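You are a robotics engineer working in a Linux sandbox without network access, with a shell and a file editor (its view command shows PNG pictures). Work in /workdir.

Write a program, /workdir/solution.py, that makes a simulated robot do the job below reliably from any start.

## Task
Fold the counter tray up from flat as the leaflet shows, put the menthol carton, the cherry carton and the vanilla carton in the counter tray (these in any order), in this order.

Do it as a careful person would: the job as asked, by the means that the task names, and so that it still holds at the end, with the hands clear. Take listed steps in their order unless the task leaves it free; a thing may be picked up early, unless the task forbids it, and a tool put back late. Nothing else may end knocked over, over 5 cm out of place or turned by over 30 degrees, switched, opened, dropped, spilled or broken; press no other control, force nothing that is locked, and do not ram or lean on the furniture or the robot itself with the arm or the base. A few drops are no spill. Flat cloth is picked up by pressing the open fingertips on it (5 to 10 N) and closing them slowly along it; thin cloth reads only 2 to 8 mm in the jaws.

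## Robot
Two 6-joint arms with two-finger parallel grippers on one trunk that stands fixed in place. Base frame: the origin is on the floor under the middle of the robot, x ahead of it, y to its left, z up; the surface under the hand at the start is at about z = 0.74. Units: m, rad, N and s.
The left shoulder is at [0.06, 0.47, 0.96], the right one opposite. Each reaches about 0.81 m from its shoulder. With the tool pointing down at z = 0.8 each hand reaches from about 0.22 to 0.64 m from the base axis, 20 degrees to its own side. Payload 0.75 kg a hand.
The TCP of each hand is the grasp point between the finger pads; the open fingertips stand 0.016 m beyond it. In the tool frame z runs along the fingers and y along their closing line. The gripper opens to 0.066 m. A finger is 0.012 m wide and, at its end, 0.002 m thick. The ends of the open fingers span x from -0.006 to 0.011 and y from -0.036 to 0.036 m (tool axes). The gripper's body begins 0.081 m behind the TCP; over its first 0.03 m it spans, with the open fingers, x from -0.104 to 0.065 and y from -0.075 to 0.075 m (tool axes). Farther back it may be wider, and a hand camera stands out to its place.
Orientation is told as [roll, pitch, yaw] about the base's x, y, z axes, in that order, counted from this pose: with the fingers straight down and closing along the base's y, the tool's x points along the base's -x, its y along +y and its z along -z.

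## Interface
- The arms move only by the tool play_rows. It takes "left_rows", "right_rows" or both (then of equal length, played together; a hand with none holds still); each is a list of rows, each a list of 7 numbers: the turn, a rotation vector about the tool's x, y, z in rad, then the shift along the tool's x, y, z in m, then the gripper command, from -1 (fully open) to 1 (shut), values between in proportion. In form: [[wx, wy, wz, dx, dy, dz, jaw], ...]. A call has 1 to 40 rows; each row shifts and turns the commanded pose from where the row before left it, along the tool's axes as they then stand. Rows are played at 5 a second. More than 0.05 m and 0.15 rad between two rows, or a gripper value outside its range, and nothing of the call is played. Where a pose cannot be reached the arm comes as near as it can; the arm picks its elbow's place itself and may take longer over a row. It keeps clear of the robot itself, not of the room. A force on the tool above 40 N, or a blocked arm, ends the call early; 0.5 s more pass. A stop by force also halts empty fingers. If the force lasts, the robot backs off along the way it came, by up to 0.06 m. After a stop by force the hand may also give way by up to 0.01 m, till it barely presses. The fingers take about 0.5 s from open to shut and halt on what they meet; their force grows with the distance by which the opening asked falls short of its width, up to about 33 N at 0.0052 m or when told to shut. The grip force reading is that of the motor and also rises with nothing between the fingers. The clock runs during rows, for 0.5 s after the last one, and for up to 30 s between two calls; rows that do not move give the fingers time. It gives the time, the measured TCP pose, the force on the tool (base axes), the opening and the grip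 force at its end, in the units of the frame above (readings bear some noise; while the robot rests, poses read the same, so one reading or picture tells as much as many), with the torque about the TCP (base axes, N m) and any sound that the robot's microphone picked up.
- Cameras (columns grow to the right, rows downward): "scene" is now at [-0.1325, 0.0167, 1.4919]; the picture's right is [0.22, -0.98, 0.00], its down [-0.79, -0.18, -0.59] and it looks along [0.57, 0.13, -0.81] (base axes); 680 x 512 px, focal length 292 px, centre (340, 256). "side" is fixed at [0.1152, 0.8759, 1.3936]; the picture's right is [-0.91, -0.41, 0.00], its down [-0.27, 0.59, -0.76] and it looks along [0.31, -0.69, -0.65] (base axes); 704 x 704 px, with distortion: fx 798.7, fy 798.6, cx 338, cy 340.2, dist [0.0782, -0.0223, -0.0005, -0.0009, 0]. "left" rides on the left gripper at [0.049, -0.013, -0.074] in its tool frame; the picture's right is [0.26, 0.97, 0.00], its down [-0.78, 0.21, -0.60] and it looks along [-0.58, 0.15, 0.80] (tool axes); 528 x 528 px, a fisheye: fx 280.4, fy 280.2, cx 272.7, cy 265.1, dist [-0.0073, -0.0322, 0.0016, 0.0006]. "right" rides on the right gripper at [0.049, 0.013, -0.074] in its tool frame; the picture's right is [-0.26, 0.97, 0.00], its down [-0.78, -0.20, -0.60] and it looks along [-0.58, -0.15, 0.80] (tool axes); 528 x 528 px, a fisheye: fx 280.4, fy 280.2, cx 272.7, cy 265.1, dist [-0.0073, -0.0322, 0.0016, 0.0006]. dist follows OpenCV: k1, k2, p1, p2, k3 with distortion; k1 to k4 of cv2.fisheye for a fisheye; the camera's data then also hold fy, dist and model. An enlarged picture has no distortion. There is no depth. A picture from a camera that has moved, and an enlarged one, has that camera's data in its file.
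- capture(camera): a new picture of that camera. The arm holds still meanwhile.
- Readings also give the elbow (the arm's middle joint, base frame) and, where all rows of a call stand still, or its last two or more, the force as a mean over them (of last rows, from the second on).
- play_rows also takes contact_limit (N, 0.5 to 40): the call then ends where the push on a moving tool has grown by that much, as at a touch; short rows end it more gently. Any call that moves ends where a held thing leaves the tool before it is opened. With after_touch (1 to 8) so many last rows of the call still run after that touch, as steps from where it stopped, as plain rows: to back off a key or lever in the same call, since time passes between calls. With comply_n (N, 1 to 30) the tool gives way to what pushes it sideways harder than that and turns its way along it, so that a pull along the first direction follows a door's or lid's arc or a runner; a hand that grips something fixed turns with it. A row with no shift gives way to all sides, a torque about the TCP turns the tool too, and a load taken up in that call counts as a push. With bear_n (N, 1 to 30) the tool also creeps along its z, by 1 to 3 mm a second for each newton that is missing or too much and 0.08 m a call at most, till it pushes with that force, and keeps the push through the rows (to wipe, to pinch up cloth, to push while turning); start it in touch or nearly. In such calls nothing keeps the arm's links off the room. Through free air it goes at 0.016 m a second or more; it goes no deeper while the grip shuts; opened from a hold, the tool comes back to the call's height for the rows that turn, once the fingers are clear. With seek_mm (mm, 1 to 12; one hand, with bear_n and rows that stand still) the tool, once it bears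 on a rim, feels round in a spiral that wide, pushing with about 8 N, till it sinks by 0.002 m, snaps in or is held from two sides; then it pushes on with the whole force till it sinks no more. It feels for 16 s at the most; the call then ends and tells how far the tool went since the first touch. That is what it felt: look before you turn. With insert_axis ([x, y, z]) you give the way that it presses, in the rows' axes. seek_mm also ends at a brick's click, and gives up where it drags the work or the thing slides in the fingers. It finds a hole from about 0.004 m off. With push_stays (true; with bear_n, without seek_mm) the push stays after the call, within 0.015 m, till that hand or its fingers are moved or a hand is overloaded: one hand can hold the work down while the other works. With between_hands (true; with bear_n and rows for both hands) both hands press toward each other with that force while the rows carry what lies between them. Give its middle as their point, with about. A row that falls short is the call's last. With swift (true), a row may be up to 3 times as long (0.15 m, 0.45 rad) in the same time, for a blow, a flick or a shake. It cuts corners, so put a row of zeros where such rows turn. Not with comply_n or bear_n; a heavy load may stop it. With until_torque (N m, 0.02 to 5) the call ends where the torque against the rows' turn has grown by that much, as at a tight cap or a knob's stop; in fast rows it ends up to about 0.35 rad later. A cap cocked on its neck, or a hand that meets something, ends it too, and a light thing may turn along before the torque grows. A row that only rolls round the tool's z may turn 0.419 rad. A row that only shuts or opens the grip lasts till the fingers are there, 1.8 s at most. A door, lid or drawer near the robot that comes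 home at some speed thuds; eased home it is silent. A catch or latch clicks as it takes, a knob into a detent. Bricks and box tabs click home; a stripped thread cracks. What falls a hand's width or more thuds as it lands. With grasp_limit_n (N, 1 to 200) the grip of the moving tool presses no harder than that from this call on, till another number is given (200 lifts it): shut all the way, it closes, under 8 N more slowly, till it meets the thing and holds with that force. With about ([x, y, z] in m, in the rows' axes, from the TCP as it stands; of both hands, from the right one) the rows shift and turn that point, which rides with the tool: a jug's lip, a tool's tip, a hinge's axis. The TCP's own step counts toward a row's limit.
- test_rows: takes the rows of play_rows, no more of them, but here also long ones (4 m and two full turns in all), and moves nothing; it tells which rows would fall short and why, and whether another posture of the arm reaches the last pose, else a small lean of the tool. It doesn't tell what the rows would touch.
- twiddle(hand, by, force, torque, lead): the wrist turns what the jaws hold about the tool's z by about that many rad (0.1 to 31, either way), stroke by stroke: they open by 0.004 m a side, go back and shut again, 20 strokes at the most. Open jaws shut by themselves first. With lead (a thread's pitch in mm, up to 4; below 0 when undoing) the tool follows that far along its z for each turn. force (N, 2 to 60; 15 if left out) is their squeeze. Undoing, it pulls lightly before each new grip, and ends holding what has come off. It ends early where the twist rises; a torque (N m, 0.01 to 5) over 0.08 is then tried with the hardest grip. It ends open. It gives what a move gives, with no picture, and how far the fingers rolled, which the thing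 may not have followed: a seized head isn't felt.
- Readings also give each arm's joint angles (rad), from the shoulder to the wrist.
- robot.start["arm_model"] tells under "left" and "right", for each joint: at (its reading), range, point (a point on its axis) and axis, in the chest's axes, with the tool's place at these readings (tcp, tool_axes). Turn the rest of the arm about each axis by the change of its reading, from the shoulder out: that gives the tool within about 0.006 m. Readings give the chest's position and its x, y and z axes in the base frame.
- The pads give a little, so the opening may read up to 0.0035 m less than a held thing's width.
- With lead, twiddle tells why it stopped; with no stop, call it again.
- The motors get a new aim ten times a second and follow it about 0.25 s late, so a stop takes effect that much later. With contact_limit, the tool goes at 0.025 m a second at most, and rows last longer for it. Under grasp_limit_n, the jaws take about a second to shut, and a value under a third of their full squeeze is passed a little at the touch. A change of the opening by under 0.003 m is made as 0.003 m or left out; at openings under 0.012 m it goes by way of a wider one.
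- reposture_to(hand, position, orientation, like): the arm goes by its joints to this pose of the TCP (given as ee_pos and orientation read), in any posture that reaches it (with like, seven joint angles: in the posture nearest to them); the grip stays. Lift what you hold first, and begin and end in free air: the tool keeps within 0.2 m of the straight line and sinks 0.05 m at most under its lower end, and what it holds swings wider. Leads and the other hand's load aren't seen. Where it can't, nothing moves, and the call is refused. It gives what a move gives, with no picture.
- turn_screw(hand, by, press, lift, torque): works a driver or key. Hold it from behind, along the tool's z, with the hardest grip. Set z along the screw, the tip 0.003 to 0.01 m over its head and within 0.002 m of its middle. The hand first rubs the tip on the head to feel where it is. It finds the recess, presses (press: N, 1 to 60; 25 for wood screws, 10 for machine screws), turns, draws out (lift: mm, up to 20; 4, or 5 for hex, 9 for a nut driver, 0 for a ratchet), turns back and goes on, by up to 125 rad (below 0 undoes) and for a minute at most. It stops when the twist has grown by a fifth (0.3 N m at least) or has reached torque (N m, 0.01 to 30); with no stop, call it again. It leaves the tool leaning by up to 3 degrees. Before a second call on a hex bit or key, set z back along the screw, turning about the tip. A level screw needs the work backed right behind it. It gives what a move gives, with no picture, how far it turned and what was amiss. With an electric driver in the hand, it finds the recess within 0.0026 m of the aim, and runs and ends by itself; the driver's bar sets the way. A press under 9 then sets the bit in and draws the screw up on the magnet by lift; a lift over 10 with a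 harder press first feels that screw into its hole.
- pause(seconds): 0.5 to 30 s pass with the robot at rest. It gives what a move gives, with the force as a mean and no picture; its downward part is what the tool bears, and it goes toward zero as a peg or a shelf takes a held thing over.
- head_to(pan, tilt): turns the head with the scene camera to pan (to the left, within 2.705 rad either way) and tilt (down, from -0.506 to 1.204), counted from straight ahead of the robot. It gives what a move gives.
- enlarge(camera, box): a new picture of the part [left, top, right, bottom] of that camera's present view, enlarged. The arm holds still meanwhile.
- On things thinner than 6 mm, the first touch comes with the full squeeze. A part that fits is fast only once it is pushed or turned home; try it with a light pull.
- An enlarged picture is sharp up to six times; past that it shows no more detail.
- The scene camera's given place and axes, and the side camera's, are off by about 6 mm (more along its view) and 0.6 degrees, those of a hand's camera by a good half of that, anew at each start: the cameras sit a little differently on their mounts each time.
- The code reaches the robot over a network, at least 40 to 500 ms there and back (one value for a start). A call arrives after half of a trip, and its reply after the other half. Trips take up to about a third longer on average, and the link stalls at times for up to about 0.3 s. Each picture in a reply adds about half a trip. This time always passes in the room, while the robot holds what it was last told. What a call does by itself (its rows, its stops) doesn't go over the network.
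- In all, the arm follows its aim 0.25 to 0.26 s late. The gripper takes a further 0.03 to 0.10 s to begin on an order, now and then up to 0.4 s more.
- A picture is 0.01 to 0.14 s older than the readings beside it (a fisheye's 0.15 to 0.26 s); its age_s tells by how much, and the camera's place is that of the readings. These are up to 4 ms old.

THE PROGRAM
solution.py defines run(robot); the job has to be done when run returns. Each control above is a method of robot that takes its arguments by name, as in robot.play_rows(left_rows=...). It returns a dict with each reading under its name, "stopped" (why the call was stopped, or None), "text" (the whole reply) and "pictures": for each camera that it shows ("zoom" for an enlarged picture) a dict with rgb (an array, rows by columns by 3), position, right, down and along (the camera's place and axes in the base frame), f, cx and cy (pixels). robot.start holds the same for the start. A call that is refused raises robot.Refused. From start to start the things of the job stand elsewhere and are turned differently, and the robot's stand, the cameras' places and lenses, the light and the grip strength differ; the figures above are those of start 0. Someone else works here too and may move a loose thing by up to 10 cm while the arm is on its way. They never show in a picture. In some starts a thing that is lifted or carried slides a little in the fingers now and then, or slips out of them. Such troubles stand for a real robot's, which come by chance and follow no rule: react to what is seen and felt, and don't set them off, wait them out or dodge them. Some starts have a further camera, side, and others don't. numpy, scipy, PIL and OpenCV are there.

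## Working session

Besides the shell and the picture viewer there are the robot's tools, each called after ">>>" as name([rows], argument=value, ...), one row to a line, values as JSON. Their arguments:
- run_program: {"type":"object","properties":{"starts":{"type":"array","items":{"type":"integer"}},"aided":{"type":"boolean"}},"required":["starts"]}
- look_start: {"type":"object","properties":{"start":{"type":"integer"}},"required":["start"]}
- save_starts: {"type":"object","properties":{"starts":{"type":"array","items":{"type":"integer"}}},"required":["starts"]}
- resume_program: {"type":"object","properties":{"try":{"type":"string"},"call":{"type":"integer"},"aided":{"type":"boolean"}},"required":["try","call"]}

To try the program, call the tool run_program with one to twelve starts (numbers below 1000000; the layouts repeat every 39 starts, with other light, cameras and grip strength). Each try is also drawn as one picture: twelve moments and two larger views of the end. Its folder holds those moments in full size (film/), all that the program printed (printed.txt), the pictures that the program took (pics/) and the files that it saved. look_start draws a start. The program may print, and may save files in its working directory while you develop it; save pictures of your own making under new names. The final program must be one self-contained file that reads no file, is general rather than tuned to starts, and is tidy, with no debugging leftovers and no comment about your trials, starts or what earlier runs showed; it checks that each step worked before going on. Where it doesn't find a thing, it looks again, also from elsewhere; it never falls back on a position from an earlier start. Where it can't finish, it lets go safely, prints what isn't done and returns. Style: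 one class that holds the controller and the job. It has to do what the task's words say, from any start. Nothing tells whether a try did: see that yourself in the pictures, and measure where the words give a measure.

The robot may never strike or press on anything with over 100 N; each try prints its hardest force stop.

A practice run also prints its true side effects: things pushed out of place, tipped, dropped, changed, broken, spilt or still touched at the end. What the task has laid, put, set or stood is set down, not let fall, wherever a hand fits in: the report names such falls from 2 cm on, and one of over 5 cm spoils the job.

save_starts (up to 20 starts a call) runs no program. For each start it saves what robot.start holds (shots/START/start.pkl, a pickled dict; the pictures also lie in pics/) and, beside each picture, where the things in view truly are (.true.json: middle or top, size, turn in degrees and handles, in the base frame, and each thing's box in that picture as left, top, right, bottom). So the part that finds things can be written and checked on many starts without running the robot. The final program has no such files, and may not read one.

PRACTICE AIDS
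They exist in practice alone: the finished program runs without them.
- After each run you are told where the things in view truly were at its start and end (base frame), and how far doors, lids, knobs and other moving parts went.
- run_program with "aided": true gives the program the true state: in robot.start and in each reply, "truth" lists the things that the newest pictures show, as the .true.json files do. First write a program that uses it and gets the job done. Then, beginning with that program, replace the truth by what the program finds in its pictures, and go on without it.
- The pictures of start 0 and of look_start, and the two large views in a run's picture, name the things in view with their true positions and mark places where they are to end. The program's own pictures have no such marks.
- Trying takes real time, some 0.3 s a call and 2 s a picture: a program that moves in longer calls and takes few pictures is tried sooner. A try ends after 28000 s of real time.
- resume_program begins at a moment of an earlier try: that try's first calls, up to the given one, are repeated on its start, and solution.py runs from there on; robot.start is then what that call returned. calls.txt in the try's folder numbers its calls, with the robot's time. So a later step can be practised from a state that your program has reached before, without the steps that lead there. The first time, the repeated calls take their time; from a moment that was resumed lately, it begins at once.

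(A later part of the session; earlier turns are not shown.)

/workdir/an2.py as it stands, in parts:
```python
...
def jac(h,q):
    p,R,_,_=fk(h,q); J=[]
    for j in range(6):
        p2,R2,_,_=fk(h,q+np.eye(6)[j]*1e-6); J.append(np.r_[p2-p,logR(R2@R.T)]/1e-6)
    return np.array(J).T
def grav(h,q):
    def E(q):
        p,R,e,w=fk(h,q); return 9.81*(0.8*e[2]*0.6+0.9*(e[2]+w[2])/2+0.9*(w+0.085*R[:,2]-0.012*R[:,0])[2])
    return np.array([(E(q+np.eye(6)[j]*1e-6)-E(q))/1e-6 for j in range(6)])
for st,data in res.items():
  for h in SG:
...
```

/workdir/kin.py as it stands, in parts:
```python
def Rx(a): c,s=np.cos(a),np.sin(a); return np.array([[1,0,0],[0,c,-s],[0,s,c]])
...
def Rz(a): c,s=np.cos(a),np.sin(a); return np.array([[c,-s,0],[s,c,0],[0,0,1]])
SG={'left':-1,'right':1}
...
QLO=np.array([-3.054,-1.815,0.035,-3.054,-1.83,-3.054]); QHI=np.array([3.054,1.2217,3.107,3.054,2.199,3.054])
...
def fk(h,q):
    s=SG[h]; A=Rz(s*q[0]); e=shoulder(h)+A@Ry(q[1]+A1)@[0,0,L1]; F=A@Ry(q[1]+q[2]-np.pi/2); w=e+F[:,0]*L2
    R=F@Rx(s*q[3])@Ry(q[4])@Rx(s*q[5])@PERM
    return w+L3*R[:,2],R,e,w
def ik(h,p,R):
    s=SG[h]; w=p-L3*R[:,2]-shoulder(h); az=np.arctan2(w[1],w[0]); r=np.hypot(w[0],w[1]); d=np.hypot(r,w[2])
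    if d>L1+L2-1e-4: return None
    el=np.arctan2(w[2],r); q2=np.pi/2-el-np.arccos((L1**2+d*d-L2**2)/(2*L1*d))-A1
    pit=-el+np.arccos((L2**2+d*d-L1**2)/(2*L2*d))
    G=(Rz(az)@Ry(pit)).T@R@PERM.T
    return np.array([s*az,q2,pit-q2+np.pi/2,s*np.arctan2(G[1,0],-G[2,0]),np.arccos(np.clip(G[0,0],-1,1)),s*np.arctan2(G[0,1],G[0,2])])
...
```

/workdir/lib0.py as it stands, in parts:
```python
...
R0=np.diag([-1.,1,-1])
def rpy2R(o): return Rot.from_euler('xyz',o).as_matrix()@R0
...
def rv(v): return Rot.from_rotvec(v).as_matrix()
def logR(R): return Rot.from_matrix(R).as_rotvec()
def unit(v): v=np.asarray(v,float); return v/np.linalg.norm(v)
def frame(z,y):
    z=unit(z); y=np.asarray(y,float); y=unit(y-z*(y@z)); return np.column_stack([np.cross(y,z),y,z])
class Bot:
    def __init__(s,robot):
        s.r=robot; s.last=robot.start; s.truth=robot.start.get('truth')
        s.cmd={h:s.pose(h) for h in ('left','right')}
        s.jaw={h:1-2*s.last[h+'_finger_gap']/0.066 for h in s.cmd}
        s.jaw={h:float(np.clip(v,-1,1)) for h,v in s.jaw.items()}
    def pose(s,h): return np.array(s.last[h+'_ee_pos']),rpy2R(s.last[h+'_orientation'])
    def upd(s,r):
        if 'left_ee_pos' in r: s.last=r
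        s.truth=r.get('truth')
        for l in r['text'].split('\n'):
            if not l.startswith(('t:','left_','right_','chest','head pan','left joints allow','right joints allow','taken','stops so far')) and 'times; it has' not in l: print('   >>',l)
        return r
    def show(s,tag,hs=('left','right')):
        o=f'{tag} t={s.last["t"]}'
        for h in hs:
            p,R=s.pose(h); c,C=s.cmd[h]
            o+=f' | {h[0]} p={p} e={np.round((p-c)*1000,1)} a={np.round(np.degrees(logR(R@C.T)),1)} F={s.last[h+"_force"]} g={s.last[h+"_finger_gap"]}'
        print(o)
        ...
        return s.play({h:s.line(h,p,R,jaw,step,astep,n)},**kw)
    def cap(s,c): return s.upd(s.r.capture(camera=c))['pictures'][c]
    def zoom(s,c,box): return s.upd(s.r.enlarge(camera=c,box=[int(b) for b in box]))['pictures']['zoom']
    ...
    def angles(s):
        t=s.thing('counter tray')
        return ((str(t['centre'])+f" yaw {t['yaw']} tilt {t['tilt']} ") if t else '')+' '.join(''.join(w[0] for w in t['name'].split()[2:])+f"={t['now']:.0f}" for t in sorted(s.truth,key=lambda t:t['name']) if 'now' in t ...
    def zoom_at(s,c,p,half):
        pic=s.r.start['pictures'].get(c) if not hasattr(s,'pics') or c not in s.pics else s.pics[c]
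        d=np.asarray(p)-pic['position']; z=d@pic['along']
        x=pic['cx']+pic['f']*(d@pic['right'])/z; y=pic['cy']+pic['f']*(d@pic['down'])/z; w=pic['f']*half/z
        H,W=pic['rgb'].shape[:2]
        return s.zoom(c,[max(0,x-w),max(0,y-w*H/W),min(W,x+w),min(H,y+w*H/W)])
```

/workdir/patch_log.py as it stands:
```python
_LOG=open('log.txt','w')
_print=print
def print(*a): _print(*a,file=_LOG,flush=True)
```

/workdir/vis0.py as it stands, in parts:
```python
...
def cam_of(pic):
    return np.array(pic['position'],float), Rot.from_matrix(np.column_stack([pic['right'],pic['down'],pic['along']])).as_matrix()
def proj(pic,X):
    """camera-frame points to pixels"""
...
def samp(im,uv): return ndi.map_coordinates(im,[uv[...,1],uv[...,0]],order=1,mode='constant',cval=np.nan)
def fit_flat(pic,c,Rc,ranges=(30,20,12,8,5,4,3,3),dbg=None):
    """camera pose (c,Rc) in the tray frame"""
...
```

>>> run_program(starts=[33,21])

```text
start 33: the program ran to its end; ended at 163 s after 102 calls; force stops 2, the hardest at 45 N; side effects: none; picture: runs/014_start33/film.png
truly, at the start (base frame, m): counter tray middle [0.383, 0.014, 0.741], turned 88.0 degrees; menthol carton middle [0.546, 0.413, 0.762], turned -117.0 degrees; counter tray inside top [0.379, 0.014, 0.743], turned 88.0 degrees; cherry carton middle [0.604, -0.29, 0.762], turned 134.0 degrees; vanilla carton middle [0.396, -0.309, 0.762], turned -142.0 degrees; counter tray right wall top middle [0.388, 0.186, 0.741], turned to 0.0 degrees (shut 90.0, open 0.0); counter tray right outer wall middle [0.387, 0.156, 0.741], turned to 0.0 degrees (shut 90.0, open 0.0); counter tray right inner wall middle [0.389, 0.216, 0.741], turned to 0.0 degrees (shut 90.0, open 0.0); counter tray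 right back ear middle [0.3, 0.156, 0.741], turned to 0.0 degrees (shut 90.0, open 0.0); counter tray right front ear middle [0.474, 0.151, 0.741], turned to 0.0 degrees (shut 90.0, open 0.0); counter tray back wall middle [0.295, 0.016, 0.741], turned to 0.0 degrees (shut 90.0, open 0.0); counter tray front wall middle [0.472, 0.012, 0.741], turned to 0.0 degrees (shut 90.0, open 0.0); counter tray left inner wall middle [0.378, -0.188, 0.741], turned to 0.0 degrees (shut 90.0, open 0.0); counter tray left wall top middle [0.379, -0.158, 0.741], turned to 0.0 degrees (shut 90.0, open 0.0); counter tray left outer wall middle [0.38, -0.129, 0.741], turned to 0.0 degrees (shut 90.0, open 0.0); counter tray left back ear middle [0.293, -0.123, 0.741], turned to 0.0 degrees (shut 90.0, open 0.0)
truly, at the end (base frame, m): counter tray middle [0.383, 0.014, 0.741], turned 88.0 degrees; menthol carton middle [0.546, 0.413, 0.762], turned -117.0 degrees; counter tray inside top [0.379, 0.014, 0.743], turned 88.0 degrees; cherry carton middle [0.604, -0.29, 0.762], turned 134.0 degrees; vanilla carton middle [0.396, -0.309, 0.762], turned -142.0 degrees; counter tray right inner wall middle [0.389, 0.216, 0.741], turned to 0.0 degrees (shut 90.0, open 0.0); counter tray left inner wall middle [0.378, -0.188, 0.741], turned to 0.0 degrees (shut 90.0, open 0.0); counter tray right wall top middle [0.388, 0.186, 0.741], turned to 0.0 degrees (shut 90.0, open 0.0); counter tray left wall top middle [0.379, -0.158, 0.741], turned to 0.0 degrees (shut 90.0, open 0.0); counter tray right back ear middle [0.3, 0.156, 0.741], turned to 0.0 degrees (shut 90.0, open 0.0); counter tray left back ear middle [0.293, -0.123, 0.741], turned to 0.0 degrees (shut 90.0, open 0.0); counter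 tray right outer wall middle [0.387, 0.156, 0.741], turned to 0.0 degrees (shut 90.0, open 0.0); counter tray left outer wall middle [0.38, -0.129, 0.741], turned to 0.0 degrees (shut 90.0, open 0.0); counter tray right front ear middle [0.474, 0.151, 0.741], turned to 0.0 degrees (shut 90.0, open 0.0); counter tray left front ear middle [0.466, -0.128, 0.741], turned to 0.0 degrees (shut 90.0, open 0.0); counter tray back wall middle [0.295, 0.016, 0.741], turned to 0.0 degrees (shut 90.0, open 0.0)
truly, parts that move: counter tray right wall top turns from 90 (shut) to 0 (open) degrees: 0 at the start, 0 to 0 on the way, 0 at the end; counter tray right outer wall turns from 90 (shut) to 0 (open) degrees: 0 at the start, 0 to 0 on the way, 0 at the end; counter tray right inner wall turns from 90 (shut) to 0 (open) degrees: 0 at the start, 0 to 0 on the way, 0 at the end; counter tray right back ear turns from 90 (shut) to 0 (open) degrees: 0 at the start, 0 to 0 on the way, 0 at the end; counter tray right front ear turns from 90 (shut) to 0 (open) degrees: 0 at the start, 0 to 0 on the way, 0 at the end; counter tray back wall turns from 90 (shut) to 0 (open) degrees: 0 at the start, 0 to 0 on the way, 0 at the end; counter tray front wall turns from 90 (shut) to 0 (open) degrees: 0 at the start, 0 to 0 on the way, 0 at the end; counter tray left inner wall turns from 90 (shut) to 0 (open) degrees: 0 at the start, 0 to 0 on the way, 0 at the end

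start 21: the program ran to its end; ended at 167 s after 102 calls; force stops 2, the hardest at 47 N; side effects: none; picture: runs/014_start21/film.png
truly, at the start (base frame, m): counter tray middle [0.37, -0.042, 0.741], turned -83.0 degrees; menthol carton middle [0.639, 0.3, 0.762], turned -30.0 degrees; counter tray inside top [0.374, -0.042, 0.743], turned -83.0 degrees; cherry carton middle [0.391, -0.408, 0.762], turned -68.0 degrees; vanilla carton middle [0.566, -0.286, 0.762], turned 30.0 degrees; counter tray right outer wall middle [0.386, -0.184, 0.741], turned to 0.0 degrees (shut 90.0, open 0.0); counter tray right wall top middle [0.39, -0.214, 0.741], turned to 0.0 degrees (shut 90.0, open 0.0); counter tray right inner wall middle [0.393, -0.243, 0.741], turned to 0.0 degrees (shut 90.0, open 0.0); counter tray right front ear middle [0.3, -0.191, 0.741], turned to 0.0 degrees (shut 90.0, open 0.0); counter tray left outer wall middle [0.353, 0.099, 0.741], turned to 0.0 degrees (shut 90.0, open 0.0); counter tray left wall top middle [0.35, 0.129, 0.741], turned to 0.0 degrees (shut 90.0, open 0.0); counter tray right back ear middle [0.472, -0.171, 0.741], turned to 0.0 degrees (shut 90.0, open 0.0); counter tray left front ear middle [0.268, 0.086, 0.741], turned to 0.0 degrees (shut 90.0, open 0.0); counter tray left back ear middle [0.44, 0.106, 0.741], turned to 0.0 degrees (shut 90.0, open 0.0); counter tray left inner wall middle [0.347, 0.158, 0.741], turned to 0.0 degrees (shut 90.0, open 0.0); counter tray front wall middle [0.282, -0.053, 0.741], turned to 0.0 degrees (shut 90.0, open 0.0)
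truly, at the end (base frame, m): counter tray middle [0.37, -0.042, 0.741], turned -83.0 degrees; menthol carton middle [0.639, 0.3, 0.762], turned -30.0 degrees; counter tray inside top [0.374, -0.042, 0.743], turned -83.0 degrees; cherry carton middle [0.391, -0.408, 0.762], turned -68.0 degrees; vanilla carton middle [0.566, -0.286, 0.762], turned 30.0 degrees; counter tray right front ear middle [0.3, -0.191, 0.741], turned to 0.0 degrees (shut 90.0, open 0.0); counter tray right inner wall middle [0.393, -0.243, 0.741], turned to 0.0 degrees (shut 90.0, open 0.0); counter tray right wall top middle [0.39, -0.214, 0.741], turned to 0.0 degrees (shut 90.0, open 0.0); counter tray right outer wall middle [0.386, -0.184, 0.741], turned to 0.0 degrees (shut 90.0, open 0.0); counter tray left inner wall middle [0.347, 0.158, 0.741], turned to 0.0 degrees (shut 90.0, open 0.0); counter tray left wall top middle [0.35, 0.129, 0.741], turned to 0.0 degrees (shut 90.0, open 0.0); counter tray left outer wall middle [0.353, 0.099, 0.741], turned to 0.0 degrees (shut 90.0, open 0.0); counter tray right back ear middle [0.472, -0.171, 0.741], turned to 0.0 degrees (shut 90.0, open 0.0); counter tray left back ear middle [0.44, 0.106, 0.741], turned to 0.0 degrees (shut 90.0, open 0.0); counter tray left front ear middle [0.268, 0.086, 0.741], turned to 0.0 degrees (shut 90.0, open 0.0); counter tray front wall middle [0.282, -0.053, 0.741], turned to 0.0 degrees (shut 90.0, open 0.0)
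truly, parts that move: counter tray right outer wall turns from 90 (shut) to 0 (open) degrees: 0 at the start, 0 to 0 on the way, 0 at the end; counter tray right wall top turns from 90 (shut) to 0 (open) degrees: 0 at the start, 0 to 0 on the way, 0 at the end; counter tray right inner wall turns from 90 (shut) to 0 (open) degrees: 0 at the start, 0 to 0 on the way, 0 at the end; counter tray right front ear turns from 90 (shut) to 0 (open) degrees: 0 at the start, 0 to 0 on the way, 0 at the end; counter tray left outer wall turns from 90 (shut) to 0 (open) degrees: 0 at the start, 0 to 0 on the way, 0 at the end; counter tray left wall top turns from 90 (shut) to 0 (open) degrees: 0 at the start, 0 to 0 on the way, 0 at the end; counter tray right back ear turns from 90 (shut) to 0 (open) degrees: 0 at the start, 0 to 0 on the way, 0 at the end; counter tray left front ear turns from 90 (shut) to 0 (open) degrees: 0 at the start, 0 to 0 on the way, 0 at the end
```

```bash
cd /workdir && cut -c1-200 runs/014_start33/log.txt | head -60; cat > an6.py <<'EOF'
for f in ('lib0.py','kin.py'): exec(open(f).read())
src=open('an2.py').read(); exec(src[src.index('def jac'):src.index('for st,data')])
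for st in (33,21):
    out=pickle.load(open(f'runs/014_start{st}/out.pkl','rb'))
    for h in SG:
        D=[o[1][h] for o in out if o[0]=='free']
        e=np.array([d[0]-d[1] for d in D])*1e3; s=np.array([d[3] for d in D]); G=np.array([grav(h,d[1]) for d in D])
        tau=np.array([jac(h,d[1]).T@d[2] for d in D])
        print(st,h)
        for j in range(6):
            A=np.c_[np.ones(len(D)),s[:,j]]
            x=np.linalg.lstsq(A,e[:,j],rcond=None)[0]; r0=(e[:,j]-A@x).std()
            g=G[:,j]-G[:,j].mean(); A2=np.c_[A,g,s[:,j]*g]; x2=np.linalg.lstsq(A2,e[:,j],rcond=None)[0]
            k=np.polyfit(e[:,j]*1e-3,tau[:,j],1)
            print('  ',j,np.round(x,1),round(r0,1),'G',round(G[:,j].mean(),2),round(G[:,j].std(),2),np.round(x2,1),round((e[:,j]-A2@x2).std(),1),'tau',np.round(k,2),round(np.corrcoef(e[:,j],tau[:,j])[0,1],2))
EOF
python3 an6.py
```

```text
rep t=1.2 | l p=[0.3598 0.2488 0.9678] e=[ -0.2  -1.2 -12.2] a=[1.3 1.8 0.3] F=[6.9, -4.6, 1.2] g=0.0659 | r p=[ 0.3554 -0.2212  1.0608] e=[ 0.2  0.1 -0.1] a=[ 0.1 -0.1 -0. ] F=[2.3, 2.0, 2.5] g=0.065
rep t=2.4 | l p=[0.359  0.2495 0.9673] e=[ -1.   -0.5 -12.7] a=[1.3 1.8 0.3] F=[7.1, -5.2, 0.5] g=0.0659 | r p=[ 0.3596 -0.249   0.9716] e=[-0.4  1.  -8.4] a=[-0.9  1.1  0.1] F=[6.2, 5.2, 1.3] g=0.065
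down t=114.4 | l p=[0.3383 0.2697 0.7721] e=[-1.7 -0.3  0.1] a=[ 0.3  0.  -0. ] F=[1.7, -0.1, 3.3] g=0.0
down t=115.3 | l p=[0.3386 0.2695 0.7687] e=[-1.4 -0.5 -0.3] a=[ 0.3 -0.1  0. ] F=[0.8, -0.8, 3.5] g=0.0
down t=116.1 | l p=[0.3376 0.2701 0.7654] e=[-2.4  0.1 -0.6] a=[ 0.4  0.1 -0. ] F=[-1.0, -0.6, 3.9] g=0.0
down t=117.0 | l p=[0.3379 0.2699 0.7623] e=[-2.1 -0.1 -0.7] a=[ 0.3  0.1 -0. ] F=[0.6, -0.6, 4.4] g=0.0
down t=117.8 | l p=[0.338  0.27   0.7591] e=[-2.   0.  -0.9] a=[ 0.3  0.  -0. ] F=[1.1, -0.9, 3.0] g=0.0
down t=118.7 | l p=[0.3378 0.2699 0.7562] e=[-2.2 -0.1 -0.8] a=[ 0.3  0.  -0. ] F=[-0.1, -0.1, 3.1] g=0.0
down t=119.5 | l p=[0.3379 0.2699 0.7557] e=[-2.1 -0.1  1.7] a=[ 0.3  0.  -0. ] F=[-2.3, 0.8, 13.4] g=0.0
down t=120.4 | l p=[0.3382 0.2699 0.7555] e=[-1.8 -0.1  4.5] a=[ 0.3  0.  -0. ] F=[-5.3, 3.3, 20.1] g=0.0
down t=121.2 | l p=[0.3383 0.2699 0.7554] e=[-1.7 -0.1  7.4] a=[ 0.2 -0.1  0. ] F=[-8.4, 5.6, 29.2] g=0.0
   >> stopped in row 1 (left hand): the force on the tool passed its limit at 40 N (the readings are from after the stop); the commanded pose is now the measured one
down t=122.5 | l p=[0.3383 0.2707 0.7555] e=[-1.7  0.7 10.5] a=[ 0.3 -0.1  0. ] F=[-0.3, -1.0, 7.4] g=0.0014
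down t=123.4 | l p=[0.3383 0.2706 0.7555] e=[-1.7  0.6 13.5] a=[ 0.3 -0.1  0. ] F=[-1.5, 2.9, 11.0] g=0.0014
down t=124.2 | l p=[0.3384 0.2706 0.7554] e=[-1.6  0.6 16.4] a=[ 0.3 -0.1  0. ] F=[-5.5, 5.0, 19.4] g=0.0014
side(5, 0) t=125.3 | l p=[0.3385 0.2707 0.7554] e=[-6.5  0.7 16.4] a=[ 0.4  0.  -0. ] F=[-17.1, 9.7, 20.7] g=0.0014
side(10, 0) t=126.3 | l p=[0.339  0.2712 0.7553] e=[-11.    1.2  16.3] a=[ 0.6  0.6 -0.1] F=[-25.1, 10.9, 26.7] g=0.0014
side(0, 0) t=127.4 | l p=[0.3387 0.271  0.7553] e=[-1.3  1.  16.3] a=[ 0.3 -0.  -0.1] F=[-6.6, 4.9, 23.5] g=0.0014
side(-5, 0) t=128.4 | l p=[0.3381 0.2706 0.7555] e=[ 3.1  0.6 16.5] a=[ 0.  -0.7  0.2] F=[1.5, 4.4, 18.1] g=0.0014
side(-10, 0) t=129.5 | l p=[0.3377 0.2706 0.7557] e=[ 7.7  0.6 16.7] a=[-0.3 -1.3  0.2] F=[9.0, 2.2, 13.0] g=0.0011
side(0, 0) t=130.5 | l p=[0.3381 0.2708 0.7556] e=[-1.9  0.8 16.6] a=[ 0.  -0.7  0.1] F=[-9.3, 7.5, 13.9] g=0.0011
side(0, 5) t=131.6 | l p=[0.3381 0.271  0.7555] e=[-1.9 -4.  16.5] a=[-0.1 -0.6 -0. ] F=[-4.3, -1.4, 15.8] g=0.0011
side(0, 10) t=132.7 | l p=[0.3381 0.2714 0.7554] e=[-1.9 -8.6 16.4] a=[-0.5 -0.7 -0.3] F=[-4.4, -8.0, 15.6] g=0.0008
side(0, 0) t=133.7 | l p=[0.3382 0.2711 0.7556] e=[-1.8  1.1 16.6] a=[-0.1 -0.6 -0. ] F=[-9.0, 8.3, 14.6] g=0.0008
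side(0, -5) t=134.8 | l p=[0.3384 0.2709 0.7556] e=[-1.6  5.9 16.6] a=[ 0.3 -0.4  0.3] F=[-9.7, 14.3, 18.4] g=0.0008
side(0, -10) t=135.9 | l p=[0.3385 0.2707 0.7556] e=[-1.5 10.7 16.6] a=[0.8 0.  0.6] F=[-13.4, 19.8, 22.3] g=0.0008
side(0, 0) t=136.9 | l p=[0.3384 0.2709 0.7555] e=[-1.6  0.9 16.5] a=[ 0.5 -0.1  0.4] F=[-4.2, 4.2, 23.8] g=0.0005
down t=139.0 | r p=[ 0.3029 -0.2488  0.7758] e=[2.9 1.2 3.8] a=[ 0.3 -0.2 -0.1] F=[2.2, 0.8, 3.1] g=0.0
down t=139.8 | r p=[ 0.303  -0.2488  0.7717] e=[3.  1.2 2.7] a=[ 0.3 -0.2 -0.1] F=[2.3, 1.1, 3.6] g=0.0
down t=140.7 | r p=[ 0.303  -0.2485  0.7685] e=[3.  1.5 2.5] a=[ 0.3 -0.2 -0.1] F=[1.5, 1.6, 4.3] g=0.0
down t=141.6 | r p=[ 0.3029 -0.2489  0.7655] e=[2.9 1.1 2.5] a=[ 0.3 -0.2 -0.1] F=[0.6, 0.5, 4.7] g=0.0
down t=142.4 | r p=[ 0.3027 -0.2487  0.7621] e=[2.7 1.3 2.1] a=[ 0.3 -0.2 -0.1] F=[1.2, 1.1, 2.9] g=0.0
down t=143.3 | r p=[ 0.3026 -0.2488  0.7594] e=[2.6 1.2 2.4] a=[ 0.3 -0.2  0. ] F=[1.6, -0.1, 3.7] g=0.0
down t=144.1 | r p=[ 0.3023 -0.249   0.7567] e=[2.3 1.  2.7] a=[ 0.3 -0.2  0. ] F=[0.2, 0.0, 9.2] g=0.0
down t=145.0 | r p=[ 0.3024 -0.249   0.7566] e=[2.4 1.  5.6] a=[ 0.3 -0.3  0. ] F=[-1.4, -2.1, 18.1] g=0.0
down t=145.8 | r p=[ 0.3025 -0.249   0.7566] e=[2.5 1.  8.6] a=[ 0.4 -0.3  0. ] F=[-5.3, -6.9, 31.1] g=0.0
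   >> stopped in row 1 (right hand): the force on the tool passed its limit at 45 N (the readings are from after the stop); the commanded pose is now the measured one
down t=147.0 | r p=[ 0.3023 -0.248   0.757 ] e=[ 2.3  2.  12. ] a=[ 0.4 -0.3  0.1] F=[-1.8, -0.8, -0.8] g=0.0
down t=147.9 | r p=[ 0.3026 -0.2482  0.757 ] e=[ 2.6  1.8 15. ] a=[ 0.4 -0.4  0. ] F=[-1.6, -1.3, 3.0] g=0.0
down t=148.7 | r p=[ 0.3032 -0.2476  0.757 ] e=[ 3.2  2.4 18. ] a=[ 0.6 -0.5  0. ] F=[-5.9, -2.3, 13.0] g=0.0003
side(5, 0) t=149.8 | r p=[ 0.3033 -0.2474  0.7569] e=[-1.7  2.6 17.9] a=[ 0.6 -0.4  0.3] F=[-14.0, -6.7, 16.3] g=0.0003
side(10, 0) t=150.8 | r p=[ 0.3035 -0.2471  0.7568] e=[-6.5  2.9 17.8] a=[0.2 0.2 0.5] F=[-21.7, -8.9, 22.9] g=0.0003
side(0, 0) t=151.9 | r p=[ 0.3034 -0.2474  0.7568] e=[ 3.4  2.6 17.8] a=[ 0.5 -0.2  0.4] F=[-4.8, -1.0, 22.4] g=0.0003
side(-5, 0) t=152.9 | r p=[ 0.3032 -0.2477  0.7569] e=[ 8.2  2.3 17.9] a=[ 0.7 -0.9  0.3] F=[2.4, -1.1, 19.0] g=0.0003
side(-10, 0) t=154.0 | r p=[ 0.3031 -0.248   0.757 ] e=[13.1  2.  18. ] a=[ 1.  -1.4  0. ] F=[9.0, -1.9, 17.1] g=0.0005
side(0, 0) t=155.1 | r p=[ 0.3031 -0.2478  0.757 ] e=[ 3.1  2.2 18. ] a=[ 0.9 -1.1  0.1] F=[-6.6, -5.1, 10.5] g=0.0003
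side(0, 5) t=156.1 | r p=[ 0.3032 -0.2471  0.757 ] e=[ 3.2 -2.1 18. ] a=[ 0.5 -0.6  0.1] F=[-8.2, -12.2, 15.5] g=0.0014
side(0, 10) t=157.2 | r p=[ 0.3033 -0.247   0.757 ] e=[ 3.3 -7.  18. ] a=[ 0.  -0.3  0.1] F=[-9.4, -17.9, 21.2] g=0.0014
side(0, 0) t=158.2 | r p=[ 0.3033 -0.2472  0.7569] e=[ 3.3  2.8 17.9] a=[ 0.4 -0.5  0.2] F=[-2.4, -2.3, 21.5] g=0.0014
side(0, -5) t=159.3 | r p=[ 0.3033 -0.2474  0.7569] e=[ 3.3  7.6 17.9] a=[ 0.8 -0.7  0.2] F=[-2.0, 3.9, 17.9] g=0.0011
side(0, -10) t=160.4 | r p=[ 0.3034 -0.2478  0.7567] e=[ 3.4 12.2 17.7] a=[ 1.3 -0.9  0.3] F=[-2.2, 11.0, 14.3] g=0.0003
side(0, 0) t=161.4 | r p=[ 0.3033 -0.2479  0.7568] e=[ 3.3  2.1 17.8] a=[ 1.  -0.8  0. ] F=[-8.4, -4.9, 12.5] g=0.0
33 left
   0 [-2.6  3.1] 1.7 G 0.0 0.0 [-2.6  3.1  0.   0. ] 1.7 tau [-31.22  -0.08] -0.34
   1 [-19.5  18.4] 4.8 G -6.83 1.41 [-19.6  18.4   2.8  -1.1] 2.3 tau [-60.39  -0.75] -0.89
   2 [-5.1  5.9] 3.7 G -3.32 0.3 [-5.   6.  -1.1 -0.7] 3.6 tau [-150.65   -0.67] -0.86
   3 [4.2 2.2] 4.3 G 0.04 0.15 [ 4.2  2.1  7.5 -3.8] 4.2 tau [-4.78 -0.01] -0.13
   4 [0.  4.3] 3.9 G -0.01 0.18 [ 0.   4.3  1.7 -2.3] 3.8 tau [29.39 -0.14] 0.28
   5 [-6.3  2.7] 6.1 G -0.01 0.02 [-6.3  2.7 48.2 -8.5] 6.0 tau [-1.53 -0.01] -0.28
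33 right
   0 [0.2 3.3] 1.2 G 0.0 0.0 [0.2 3.3 0.  0. ] 1.2 tau [-102.7     0.06] -0.57
   1 [-20.4  19.4] 4.4 G -7.35 1.48 [-20.5  19.5   2.3  -1.2] 2.2 tau [-28.75  -0.18] -0.45
   2 [-10.3   7.9] 4.0 G -3.58 0.25 [-10.2   7.5   8.4  -1.3] 3.4 tau [-222.76   -2.1 ] -0.8
   3 [3.1 2.1] 3.3 G 0.11 0.2 [ 3.1  2.   7.9 -0.6] 2.9 tau [-40.98   0.12] -0.52
   4 [3.6 4.2] 4.1 G -0.05 0.18 [3.6 4.2 7.4 3.5] 3.8 tau [-62.71   0.19] -0.23
   5 [-1.4  1.2] 4.3 G -0.01 0.03 [ -1.4   1.2 -34.5  13.8] 4.2 tau [ 0.2 -0. ] 0.03
21 left
   0 [-2.1  3.1] 2.0 G 0.0 0.0 [-2.1  3.1  0.   0. ] 2.0 tau [-26.42  -0.05] -0.28
   1 [-20.4  20.7] 5.2 G -6.83 1.41 [-20.4  20.7   2.7  -1.7] 2.5 tau [-58.14  -0.82] -0.89
   2 [-5.4  6.3] 2.9 G -3.32 0.29 [-5.5  6.5 -2.   0.9] 2.9 tau [-168.64   -0.9 ] -0.83
   3 [2.7 3.5] 3.9 G 0.04 0.15 [2.7 3.4 3.2 1.4] 3.9 tau [-14.92   0.04] -0.36
   4 [0.  3.3] 4.5 G -0.01 0.18 [-0.   3.2  7.8  2.7] 4.3 tau [21.47 -0.1 ] 0.17
   5 [-5.2  3.9] 5.7 G -0.01 0.02 [-5.2  3.9 74.2 19.3] 5.4 tau [-2.11 -0.01] -0.37
21 right
   0 [0.6 2.4] 2.0 G 0.0 0.0 [0.6 2.4 0.  0. ] 2.0 tau [-43.79  -0.03] -0.28
   1 [-20.3  20.7] 4.0 G -7.35 1.48 [-20.3  20.8   1.4  -1.4] 2.8 tau [-31.34  -0.25] -0.57
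   2 [-11.2   7.2] 6.6 G -3.58 0.25 [-11.1   6.6  15.2  -3. ] 5.4 tau [-151.2    -1.61] -0.71
   3 [3.  3.8] 3.3 G 0.11 0.2 [3.  3.8 6.7 1.7] 3.0 tau [-24.76   0.05] -0.48
   4 [3.9 3.4] 5.9 G -0.05 0.17 [ 3.9  3.4 11.8 -1. ] 5.5 tau [-17.28  -0.04] -0.08
   5 [-0.1  2.9] 5.2 G -0.01 0.03 [ -0.1   2.9 -58.8   7. ] 5.0 tau [1.47 0.  ] 0.23
```

```bash
cd /workdir && cat > an7.py <<'EOF'
for f in ('lib0.py','kin.py'): exec(open(f).read())
src=open('an2.py').read(); exec(src[src.index('def jac'):src.index('for st,data')])
for st in (33,21):
    out=pickle.load(open(f'runs/014_start{st}/out.pkl','rb'))
    for h in SG:
        D=[o[1][h] for o in out if o[0]=='press'+h][-12:]
        e=np.array([d[0]-d[1] for d in D]); tau=np.array([-jac(h,d[1]).T@d[2] for d in D])
        print(st,h,[(round(np.polyfit(e[:,j],tau[:,j],1)[0]),round(np.corrcoef(e[:,j],tau[:,j])[0,1],2)) for j in range(6)])
        if st==33 and h=='left': print(np.round(np.c_[e*1e3,tau],2))
EOF
python3 an7.py; tail -5 runs/014_start33/calls.txt | cut -c1-200
```

```text
33 left [(152, np.float64(0.99)), (-255, np.float64(-0.85)), (350, np.float64(0.99)), (92, np.float64(0.93)), (116, np.float64(0.45)), (2, np.float64(0.52))]
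[[-12.55  57.54 -22.09  10.38 -39.57 -21.25  -0.72   3.15  -5.41  -0.2   -3.86   0.01]
 [-16.85  60.03 -29.18   4.61 -46.2  -18.63  -1.92   3.64  -7.8   -0.68  -5.46  -0.03]
 [ -2.21  50.49  -6.68   7.46 -46.72  -6.47   0.03   5.9   -0.37   0.03  -2.13   0.02]
 [  2.61  49.18  -1.59  13.34 -37.94 -12.66   1.54   5.59   2.02   0.52  -0.57  -0.02]
 [  9.24  47.72   3.7   18.49 -29.98  -9.45   2.36   5.36   4.54   0.81   0.92   0.05]
 [ -5.45  56.84 -18.28  13.29 -28.88 -18.68   0.23   2.43  -3.02   0.13  -2.25   0.  ]
 [-15.58  51.83  -7.51   9.07 -34.24 -23.25  -1.23   4.49   1.    -0.39  -0.87  -0.02]
 [-23.7   48.84  -1.05  -0.82 -32.8  -17.95  -3.08   5.24   2.73  -0.99  -0.05  -0.02]
 [ -2.91  56.86 -18.3    7.94 -29.28  -9.6    0.52   2.68  -2.95   0.16  -2.23  -0.  ]
 [  6.38  59.04 -23.71  15.15 -32.68 -11.39   2.06   3.12  -4.21   0.68  -3.12  -0.01]
 [ 15.8   59.74 -26.08  20.35 -42.1  -12.2    2.87   3.16  -6.42   0.93  -4.45  -0.03]
 [ -5.16  50.81  -6.16  14.34 -49.2  -24.19   0.37   6.48   0.75   0.14  -1.66  -0.04]]
33 right [(135, np.float64(0.98)), (-316, np.float64(-0.91)), (322, np.float64(0.99)), (84, np.float64(0.96)), (38, np.float64(0.16)), (0, np.float64(0.06))]
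21 left [(138, np.float64(0.98)), (-315, np.float64(-0.81)), (356, np.float64(0.98)), (89, np.float64(0.95)), (95, np.float64(0.37)), (2, np.float64(0.38))]
21 right [(139, np.float64(0.99)), (-317, np.float64(-0.88)), (314, np.float64(0.98)), (83, np.float64(0.94)), (67, np.float64(0.31)), (2, np.float64(0.34))]
98 158.2 s play_rows
99 159.3 s play_rows
100 160.4 s play_rows
101 161.4 s play_rows
102 162.7 s play_rows
```

```bash
cd /workdir
cat > ctl.py <<'EOF'
from scipy.optimize import least_squares
Z=np.array([0,0,1.]); TABLE=0.74
def grav(h,q):
    def E(q):
        p,R,e,w=fk(h,q); return 9.81*(0.8*e[2]*0.6+0.9*(e[2]+w[2])/2+0.9*(w+0.085*R[:,2]-0.012*R[:,0])[2])
    e0=E(q); return np.array([(E(q+d*1e-6)-e0)/1e-6 for d in np.eye(6)])
def finger_edges(gap):
    P=[];T=[];N=[]; y=gap/2
    for sg in(-1,1):
        for p0,d,ts,n in (((.008,y+.0021,.01575),(.204,.422,-1),np.linspace(.003,.028,12),(0,1,0)),((.008,y,.01575),(-.0098,0,0),np.linspace(.2,.8,5),(0,-1,0)),((-.0018,y,.01575),(-.352,.096,-1),np.linspace(.004,.05,12),(0,-1,0))):
            for k in ts: P.append((np.array(p0)+k*np.array(d))*[1,sg,1]); T.append(unit(d)*[1,sg,1]); N.append(np.array(n)*[1,sg,1])
    return np.array(P),np.array(T),np.array(N)
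def fit_mount(pic,gap,c,Rc):
    P,T,N=finger_edges(gap); L=cv2.GaussianBlur(pic['rgb'].astype('f4').max(2),(0,0),0.7); x=np.zeros(6)
    px=lambda P,x:proj(pic,(P-c-x[:3])@(rv(x[3:])@Rc))
    Pi=np.zeros((6,6)); Pi[:3,:3]=Rc@np.diag(1/np.array([.003,.003,.006])**2)@Rc.T; Pi[3:,3:]=np.eye(3)/.004**2
    for rg in (25,20,12,8,4,3):
        uv=px(P,x); t=px(P+T*1e-4,x)-uv; t/=np.linalg.norm(t,axis=1)[:,None]; n=np.c_[t[:,1],-t[:,0]]; n*=np.sign(((px(P+N*1e-4,x)-uv)*n).sum(1))[:,None]
        s=np.arange(-rg-3,rg+3.1,0.5); a=np.nan_to_num(samp(L,uv[:,None]+s[None,:,None]*n[:,None]))
        g=(a[:,8:-4]-a[:,4:-8])*(a[:,:-12]<75); ss=s[6:-6]; k=np.clip(g.argmax(1),2,len(ss)-3); i=np.arange(len(k))
        ww=np.stack([g[i,k+d] for d in range(-2,3)],1); ww=np.maximum(ww-0.6*ww.max(1,keepdims=True),0)+1e-9
        tg=uv+(ss[k]+0.5*(ww*np.arange(-2,3)).sum(1)/ww.sum(1))[:,None]*n; ok=g[i,k]>15; sc=max(0.5,rg/8)
        for it in range(3):
            res=lambda x:((px(P,x)-tg)*n).sum(1)/sc
            r=res(x); J=np.column_stack([(res(x+d*1e-6)-r)/1e-6 for d in np.eye(6)]); w=ok/(1+r*r)
            H=J.T@(J*w[:,None])+Pi; x=x-np.linalg.solve(H,J.T@(w*r)+Pi@x)
    return x,H,int((ok&(np.abs(r)<2)).sum())
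class Arm:
    def __init__(s,h,start):
        s.h=h; s.off=np.zeros(6); s.mx=np.zeros(6); s.jaw=-1.
        p,R=np.array(start[h+'_ee_pos']),rpy2R(start[h+'_orientation']); c,Rc=cam_of(start['pictures'][h])
        s.mount=(R.T@(c-p),R.T@Rc); s.read(start); s.qc=s.q.copy(); s.qd=s.q.copy()
        s.bias=np.array([[0,0,0,3,2,-2],[0]*6],float).T*1e-3
        s.cov=np.array([np.diag([a,b])**2 for a,b in zip((2,3,3,3,3,4),(1,2,1.5,1,1,1))])*1e-6
    def read(s,r):
        h=s.h; s.rp,s.rR=np.array(r[h+'_ee_pos']),rpy2R(r[h+'_orientation']); s.q=ik(h,s.rp,s.rR); s.gap=r[h+'_finger_gap']; s.F=np.array(r[h+'_force']); s.grip=r[h+'_finger_force']
    def pose(s,q=None): return fk(s.h,(s.q if q is None else q)+s.off)[:2]
    def want(s): return s.pose(s.qd)
    def cam(s,q=None,off=None,mx=None):
        mx=s.mx if mx is None else mx
        p,R=fk(s.h,(s.q if q is None else q)+(s.off if off is None else off))[:2]
        return p+R@(s.mount[0]+mx[:3]),R@rv(mx[3:])@s.mount[1]
    def band(s,q):
        G=grav(s.h,q)
        return (np.array([0,2.8,2.2,7,7,0])*G)*1e-3+s.bias[:,0],(np.array([3,10,7,3,4,3])+np.array([0,1.3,0,0,0,0])*np.abs(G))*1e-3+s.bias[:,1]
    def plan(s,path,free):
        q=(s.q if free else s.qd).copy(); qc=s.qc.copy(); rows=[]; s.run=np.zeros(6); s.travel=0
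        for p,R,jaw in path:
            qd=ik(s.h,p,R)
            if qd is None: raise RuntimeError('out of reach %s %s'%(s.h,p))
            qd=qd-s.off; c,f=s.band(qd); d=qd-q; mv=np.abs(d)>4e-4; s.travel+=np.abs(d).max()
            s.run=np.where(mv,np.where(d*s.run>0,s.run+d,d),s.run)
            q=np.where(mv,qd,q); qn=np.where(mv,qd+c+np.sign(d)*f,np.clip(qc,q+c-f,q+c+f))
            if (qn>QHI).any() or (qn<QLO).any(): print('LIMIT',s.h,qn); qn=np.clip(qn,QLO,QHI)
            rows.append((qn,jaw)); qc=qn
        s.qd=qd
        return rows
    def learn(s):
        c,f=s.band(s.q); e=s.qc-s.q; s.res=e-c-np.sign(s.run)*f
        for j in range(6):
            s.cov[j,0,0]+=min(s.travel,1)*0.003**2
            if abs(s.run[j])>0.012 and abs(s.res[j])<0.02:
                a=np.array([1,np.sign(s.run[j])]); k=s.cov[j]@a/(a@s.cov[j]@a+0.002**2); s.bias[j]+=k*s.res[j]; s.cov[j]-=np.outer(k,a@s.cov[j])
def lin(a,b,jaw,step=0.03,astep=0.11,n=None):
    w=logR(a[1].T@b[1]); n=n or max(1,int(np.ceil(max(np.linalg.norm(b[0]-a[0])/step,np.linalg.norm(w)/astep))))
    return [(a[0]+(b[0]-a[0])*k/n,a[1]@rv(w*k/n),jaw) for k in range(1,n+1)]
def jaw_of(gap): return float(np.clip(1-2*gap/0.066,-1,1))
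def tcp(tip,R,y=0.): return np.asarray(tip)-R@[0.003,y,0.01575]
class Ctl:
    def __init__(s,robot,state=None):
        s.r=robot; s.truth=robot.start.get('truth'); s.last=robot.start
        if state: s.__dict__.update(state); return
        s.arm={h:Arm(h,robot.start) for h in SG}; s.views=[]; s.mfit={}
        for h,a in s.arm.items():
            x,H,n=fit_mount(robot.start['pictures'][h],a.gap,*a.mount); a.mx=x; s.mfit[h]=(x,np.linalg.cholesky(H).T); print('mount',h,np.round(x*1e3,1),n)
        for h,a in s.arm.items():
            p=np.array([0.34,-0.25*SG[h],1.02]); a.qc=ik(h,p,R0)
            s.upd(robot.reposture_to(hand=h,position=p.tolist(),orientation=[0,0,0],like=np.insert(a.qc,2,0).tolist())); a.qd=a.q.copy()
    def save(s,name='state.pkl'):
        d={k:v for k,v in s.__dict__.items() if k not in('r','truth','last','arm')}; d['arm']={h:a.__dict__ for h,a in s.arm.items()}; pickle.dump(d,open(name,'wb'))
    def upd(s,r):
        if 'left_ee_pos' in r:
            s.last=r
            for a in s.arm.values(): a.read(r)
        s.truth=r.get('truth')
        for l in r['text'].split('\n'):
            if not l.startswith(('t:','left_','right_','chest','head pan','left joints allow','right joints allow','taken','stops so far')) and 'times; it has' not in l: print('   >>',l)
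        return r
    def play(s,paths,free=True,**kw):
        n=max(len(v) for v in paths.values()); P={h:s.arm[h].plan(list(v)+[v[-1]]*(n-len(v)),free) for h,v in paths.items()}
        rows={h:[] for h in P}; prev={h:s.arm[h].qc for h in P}
        for k in range(n):
            A={h:fk(h,prev[h])[:2] for h in P}; B={h:fk(h,P[h][k][0])[:2] for h in P}; m=max(len(lin(A[h],B[h],0,0.049,0.148)) for h in P)
            for h in P:
                p,R=A[h]
                for p2,R2,j in lin(A[h],B[h],P[h][k][1],n=m): rows[h].append([*map(float,logR(R.T@R2)),*map(float,R.T@(p2-p)),float(j)]); p,R=p2,R2
                prev[h]=P[h][k][0]; s.arm[h].jaw=P[h][k][1]
        for h in P: s.arm[h].qc=prev[h]
        for i in range(0,len(rows[h]),40):
            r=s.upd(s.r.play_rows(**{h+'_rows':rr[i:i+40] for h,rr in rows.items()},**kw))
            if r['stopped']:
                for h in P: a=s.arm[h]; a.qc=a.q.copy(); a.qd=a.q.copy()
                return r
        if free:
            for h in P: s.arm[h].learn()
        return r
    def to(s,h,p=None,R=None,jaw=None,step=0.03,astep=0.11,n=None):
        a=s.arm[h]; w=a.want(); return lin(w,(w[0] if p is None else np.asarray(p,float),w[1] if R is None else R),a.jaw if jaw is None else jaw,step,astep,n)
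    def jto(s,h,p,R,jaw=None):
        a=s.arm[h]; q0=a.qd+a.off; q1=ik(h,p,R); n=int(np.ceil(np.abs(q1-q0).max()/0.09))+1; w=a.want()[0]
        return [(w+(p-w)*k/n,fk(h,q0+(q1-q0)*k/n)[1],a.jaw if jaw is None else jaw) for k in range(1,n+1)]
    def go(s,h,p=None,R=None,jaw=None,step=0.03,astep=0.11,n=None,free=True,**kw): return s.play({h:s.to(h,p,R,jaw,step,astep,n)},free,**kw)
    def cap(s,c): return s.upd(s.r.capture(camera=c))['pictures'][c]
    def zoom(s,c,box): return s.upd(s.r.enlarge(camera=c,box=[int(b) for b in box]))['pictures']['zoom']
    thing=Bot.thing; angles=Bot.angles; zoom_at=Bot.zoom_at
    def show(s,tag,hs=SG):
        o=f'{tag} t={s.last["t"]}'
        for h in hs:
            a=s.arm[h]; p,R=a.pose(); c,C=a.want(); tip=s.loc(p+R@[0.003,0,0.01575])*1e3
            o+=f' | {h[0]} tip={np.round(tip,1)} e={np.round((p-c)*1000,1)} a={np.degrees(np.linalg.norm(logR(R@C.T))):.1f} F={a.F} g={a.gap*1e3:.1f} {a.grip}'
        print(o)
    def W(s,u,v,z): return np.array([s.tray[0],s.tray[1],TABLE])+Rz(s.tray[2])@[u,v,z]
    def D(s,u,v,z): return Rz(s.tray[2])@[u,v,z]
    def loc(s,p): return Rz(s.tray[2]).T@(p-s.W(0,0,0))
    def view(s,h):
        pic=s.cap(h); a=s.arm[h]; c,Rc=a.cam(); T=Rz(s.tray[2])
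        c2,R2,n,med,sd=fit_flat(pic,s.loc(c),T.T@Rc); print('view',h,n,round(med,2),np.round((c2-s.loc(c))*1e3,1))
        if n>90: s.views.append((h,a.q.copy(),c2,R2))
    def solve(s):
        def f(x):
            o=[]; T=Rz(x[26]); C=np.array([x[24],x[25],TABLE])
            for h,q,c,Rc in s.views:
                k=12*(h=='right'); p,R=s.arm[h].cam(q,x[k:k+6],x[k+6:k+12]); o+=[*(T.T@(p-C)-c)/0.001,*logR(T.T@R@Rc.T)/0.004]
            for k,h in zip((0,12),SG): o+=[*x[k:k+6]/np.array([.015,.015,.015,.04,.04,.04]),*s.mfit[h][1]@(x[k+6:k+12]-s.mfit[h][0])]
            return np.r_[o,(x[24:]-s.tray)/0.02]
        r=least_squares(f,np.r_[np.concatenate([np.r_[a.off,a.mx] for a in s.arm.values()]),s.tray]); x=r.x
        for k,a in zip((0,12),s.arm.values()): a.off=x[k:k+6]; a.mx=x[k+6:k+12]; print('off',np.round(np.degrees(a.off),2),np.round(a.mx*1e3,1))
        s.tray=x[24:]; print('tray',s.tray,'res',np.round(r.fun[:6*len(s.views)].reshape(-1,6).std(0),2))
    def calibrate(s):
        t=s.thing('counter tray'); s.tray=np.array([*t['centre'][:2],np.radians(t['yaw'])%np.pi])
        for u,v,z,yaw,tilt in ((0.15,0,0.13,0,0.1),(0.14,0.03,0.09,0.8,0.3),(0.15,-0.03,0.1,1.6,0.1),(0.15,0.03,0.1,-0.5,0.3)):
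            s.play({h:s.jto(h,s.W(-SG[h]*u,v,z),Rx(SG[h]*tilt)@Rz(SG[h]*yaw)@R0) for h in SG}); s.show('cal')
            for h in SG: s.view(h)
            s.solve()
    def touch(s,h,z,n=0,step=0.001):
        """lower until the hand stops following"""
        a=s.arm[h]; p=a.want()[0]; F0=a.F[2]
        for i in range(15):
            s.go(h,p-Z*step*(i+1),free=False); s.show('  touch',[h])
            if a.F[2]-F0>z: return
EOF
cat > e11.py <<'EOF'
def run(robot):
    b=Ctl(robot); b.calibrate()
    # u ~ +y, v ~ -x : near wall is +v
    Rh=Rx(-0.35)@frame(-Z,b.D(0,-1,0))
    if abs(ik('left',b.W(0.09,0,0.05),Rh)[5])>2.6: Rh=Rh@Rz(np.pi)
    th=np.radians(12); inward=b.D(0,-1,0)
    y=inward*np.cos(th)+Z*np.sin(th); z=inward*np.sin(th)-Z*np.cos(th); R=frame(z,y); sy=-1
    if (R[:,0]@b.D(1,0,0))<0: R=R@Rz(np.pi); sy=1
    print(ik('right',b.W(-0.06,0.1,0.05),R),ik('left',b.W(0.09,0,0.05),Rh))
    u=-0.06; g=0.066
    b.play({'left':b.jto('left',tcp(b.W(0.1,0,0.05),Rh),Rh,-1),'right':b.jto('right',tcp(b.W(u,0.120,0.05),R,sy*g/2),R,-1)}); b.show('over')
    b.play({'left':b.to('left',tcp(b.W(0.1,0,0.008),Rh),step=0.01),'right':b.to('right',tcp(b.W(u,0.120,0.006),R,sy*g/2),step=0.01)}); b.show('near')
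    b.touch('left',15,step=0.002); b.touch('right',3)
    def look(tag):
        b.show(tag); b.cap('right'); b.zoom_at('side',b.W(0,0.03,0.02),0.18); print('     ',b.angles())
    look('down')
    b.go('right',jaw=1,n=5,free=False,grasp_limit_n=3); look('closed')
    p0=b.arm['right'].want()[0]
    for a in (5,10,20,30,40,50):
        a=np.radians(a); b.go('right',p0+b.D(0,0.0536*(np.cos(a)-1),0.0536*np.sin(a)),step=0.002,free=False); look(f'arc {np.degrees(a):.0f}')
    b.go('right',jaw=-1,n=4,free=False); look('open')
    b.upd(robot.pause(seconds=3)); look('wait')
EOF
cat patch_log.py lib0.py kin.py vis0.py ctl.py e11.py > solution.py
```

```text
(no output)
```

>>> run_program(starts=[33], aided=true)

```text
start 33: the program ran to its end; ended at 60 s after 55 calls; force stops 0; side effects: ct tray is still touched; picture: runs/015_start33/film.png
truly, at the start (base frame, m): counter tray middle [0.383, 0.014, 0.741], turned 88.0 degrees; menthol carton middle [0.546, 0.413, 0.762], turned -117.0 degrees; counter tray inside top [0.379, 0.014, 0.743], turned 88.0 degrees; cherry carton middle [0.604, -0.29, 0.762], turned 134.0 degrees; vanilla carton middle [0.396, -0.309, 0.762], turned -142.0 degrees; counter tray right wall top middle [0.388, 0.186, 0.741], turned to 0.0 degrees (shut 90.0, open 0.0); counter tray right outer wall middle [0.387, 0.156, 0.741], turned to 0.0 degrees (shut 90.0, open 0.0); counter tray right inner wall middle [0.389, 0.216, 0.741], turned to 0.0 degrees (shut 90.0, open 0.0); counter tray right back ear middle [0.3, 0.156, 0.741], turned to 0.0 degrees (shut 90.0, open 0.0); counter tray right front ear middle [0.474, 0.151, 0.741], turned to 0.0 degrees (shut 90.0, open 0.0); counter tray back wall middle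 [0.295, 0.016, 0.741], turned to 0.0 degrees (shut 90.0, open 0.0); counter tray front wall middle [0.472, 0.012, 0.741], turned to 0.0 degrees (shut 90.0, open 0.0); counter tray left inner wall middle [0.378, -0.188, 0.741], turned to 0.0 degrees (shut 90.0, open 0.0); counter tray left wall top middle [0.379, -0.158, 0.741], turned to 0.0 degrees (shut 90.0, open 0.0); counter tray left outer wall middle [0.38, -0.129, 0.741], turned to 0.0 degrees (shut 90.0, open 0.0); counter tray left back ear middle [0.293, -0.123, 0.741], turned to 0.0 degrees (shut 90.0, open 0.0)
truly, at the end (base frame, m): counter tray middle [0.403, 0.011, 0.741], turned 95.0 degrees; menthol carton middle [0.546, 0.413, 0.762], turned -117.0 degrees; counter tray inside top [0.399, 0.01, 0.743], turned 95.0 degrees; cherry carton middle [0.604, -0.29, 0.762], turned 134.0 degrees; vanilla carton middle [0.396, -0.309, 0.762], turned -142.0 degrees; counter tray right outer wall middle [0.39, 0.153, 0.742], turned to 0.1 degrees (shut 90.0, open 0.0); counter tray right wall top middle [0.387, 0.182, 0.742], turned to -0.0 degrees (shut 90.0, open 0.0); counter tray back wall middle [0.315, 0.003, 0.741], turned to 0.0 degrees (shut 90.0, open 0.0); counter tray right back ear middle [0.304, 0.142, 0.742], turned to 0.1 degrees (shut 90.0, open 0.0); counter tray right front ear middle [0.477, 0.158, 0.742], turned to 0.1 degrees (shut 90.0, open 0.0); counter tray right inner wall middle [0.385, 0.212, 0.742], turned to -0.0 degrees (shut 90.0, open 0.0); counter tray left back ear middle [0.33, -0.136, 0.742], turned to 0.0 degrees (shut 90.0, open 0.0); counter tray front wall middle [0.491, 0.019, 0.742], turned to 0.1 degrees (shut 90.0, open 0.0); counter tray left outer wall middle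 [0.416, -0.131, 0.742], turned to 0.0 degrees (shut 90.0, open 0.0); counter tray left wall top middle [0.419, -0.161, 0.742], turned to -0.0 degrees (shut 90.0, open 0.0); counter tray left inner wall middle [0.422, -0.19, 0.742], turned to -0.0 degrees (shut 90.0, open 0.0)
truly, parts that move: counter tray right wall top turns from 90 (shut) to 0 (open) degrees: 0 at the start, 0 to 0 on the way, -0 at the end; counter tray right outer wall turns from 90 (shut) to 0 (open) degrees: 0 at the start, 0 to 0.1 on the way, 0.1 at the end; counter tray right inner wall turns from 90 (shut) to 0 (open) degrees: 0 at the start, 0 to 0 on the way, -0 at the end; counter tray right back ear turns from 90 (shut) to 0 (open) degrees: 0 at the start, 0 to 0.1 on the way, 0.1 at the end; counter tray right front ear turns from 90 (shut) to 0 (open) degrees: 0 at the start, 0 to 0.1 on the way, 0.1 at the end; counter tray back wall turns from 90 (shut) to 0 (open) degrees: 0 at the start, 0 to 0 on the way, 0 at the end; counter tray front wall turns from 90 (shut) to 0 (open) degrees: 0 at the start, 0 to 0.1 on the way, 0.1 at the end; counter tray left inner wall turns from 90 (shut) to 0 (open) degrees: 0 at the start, 0 to 0 on the way, -0 at the end
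```

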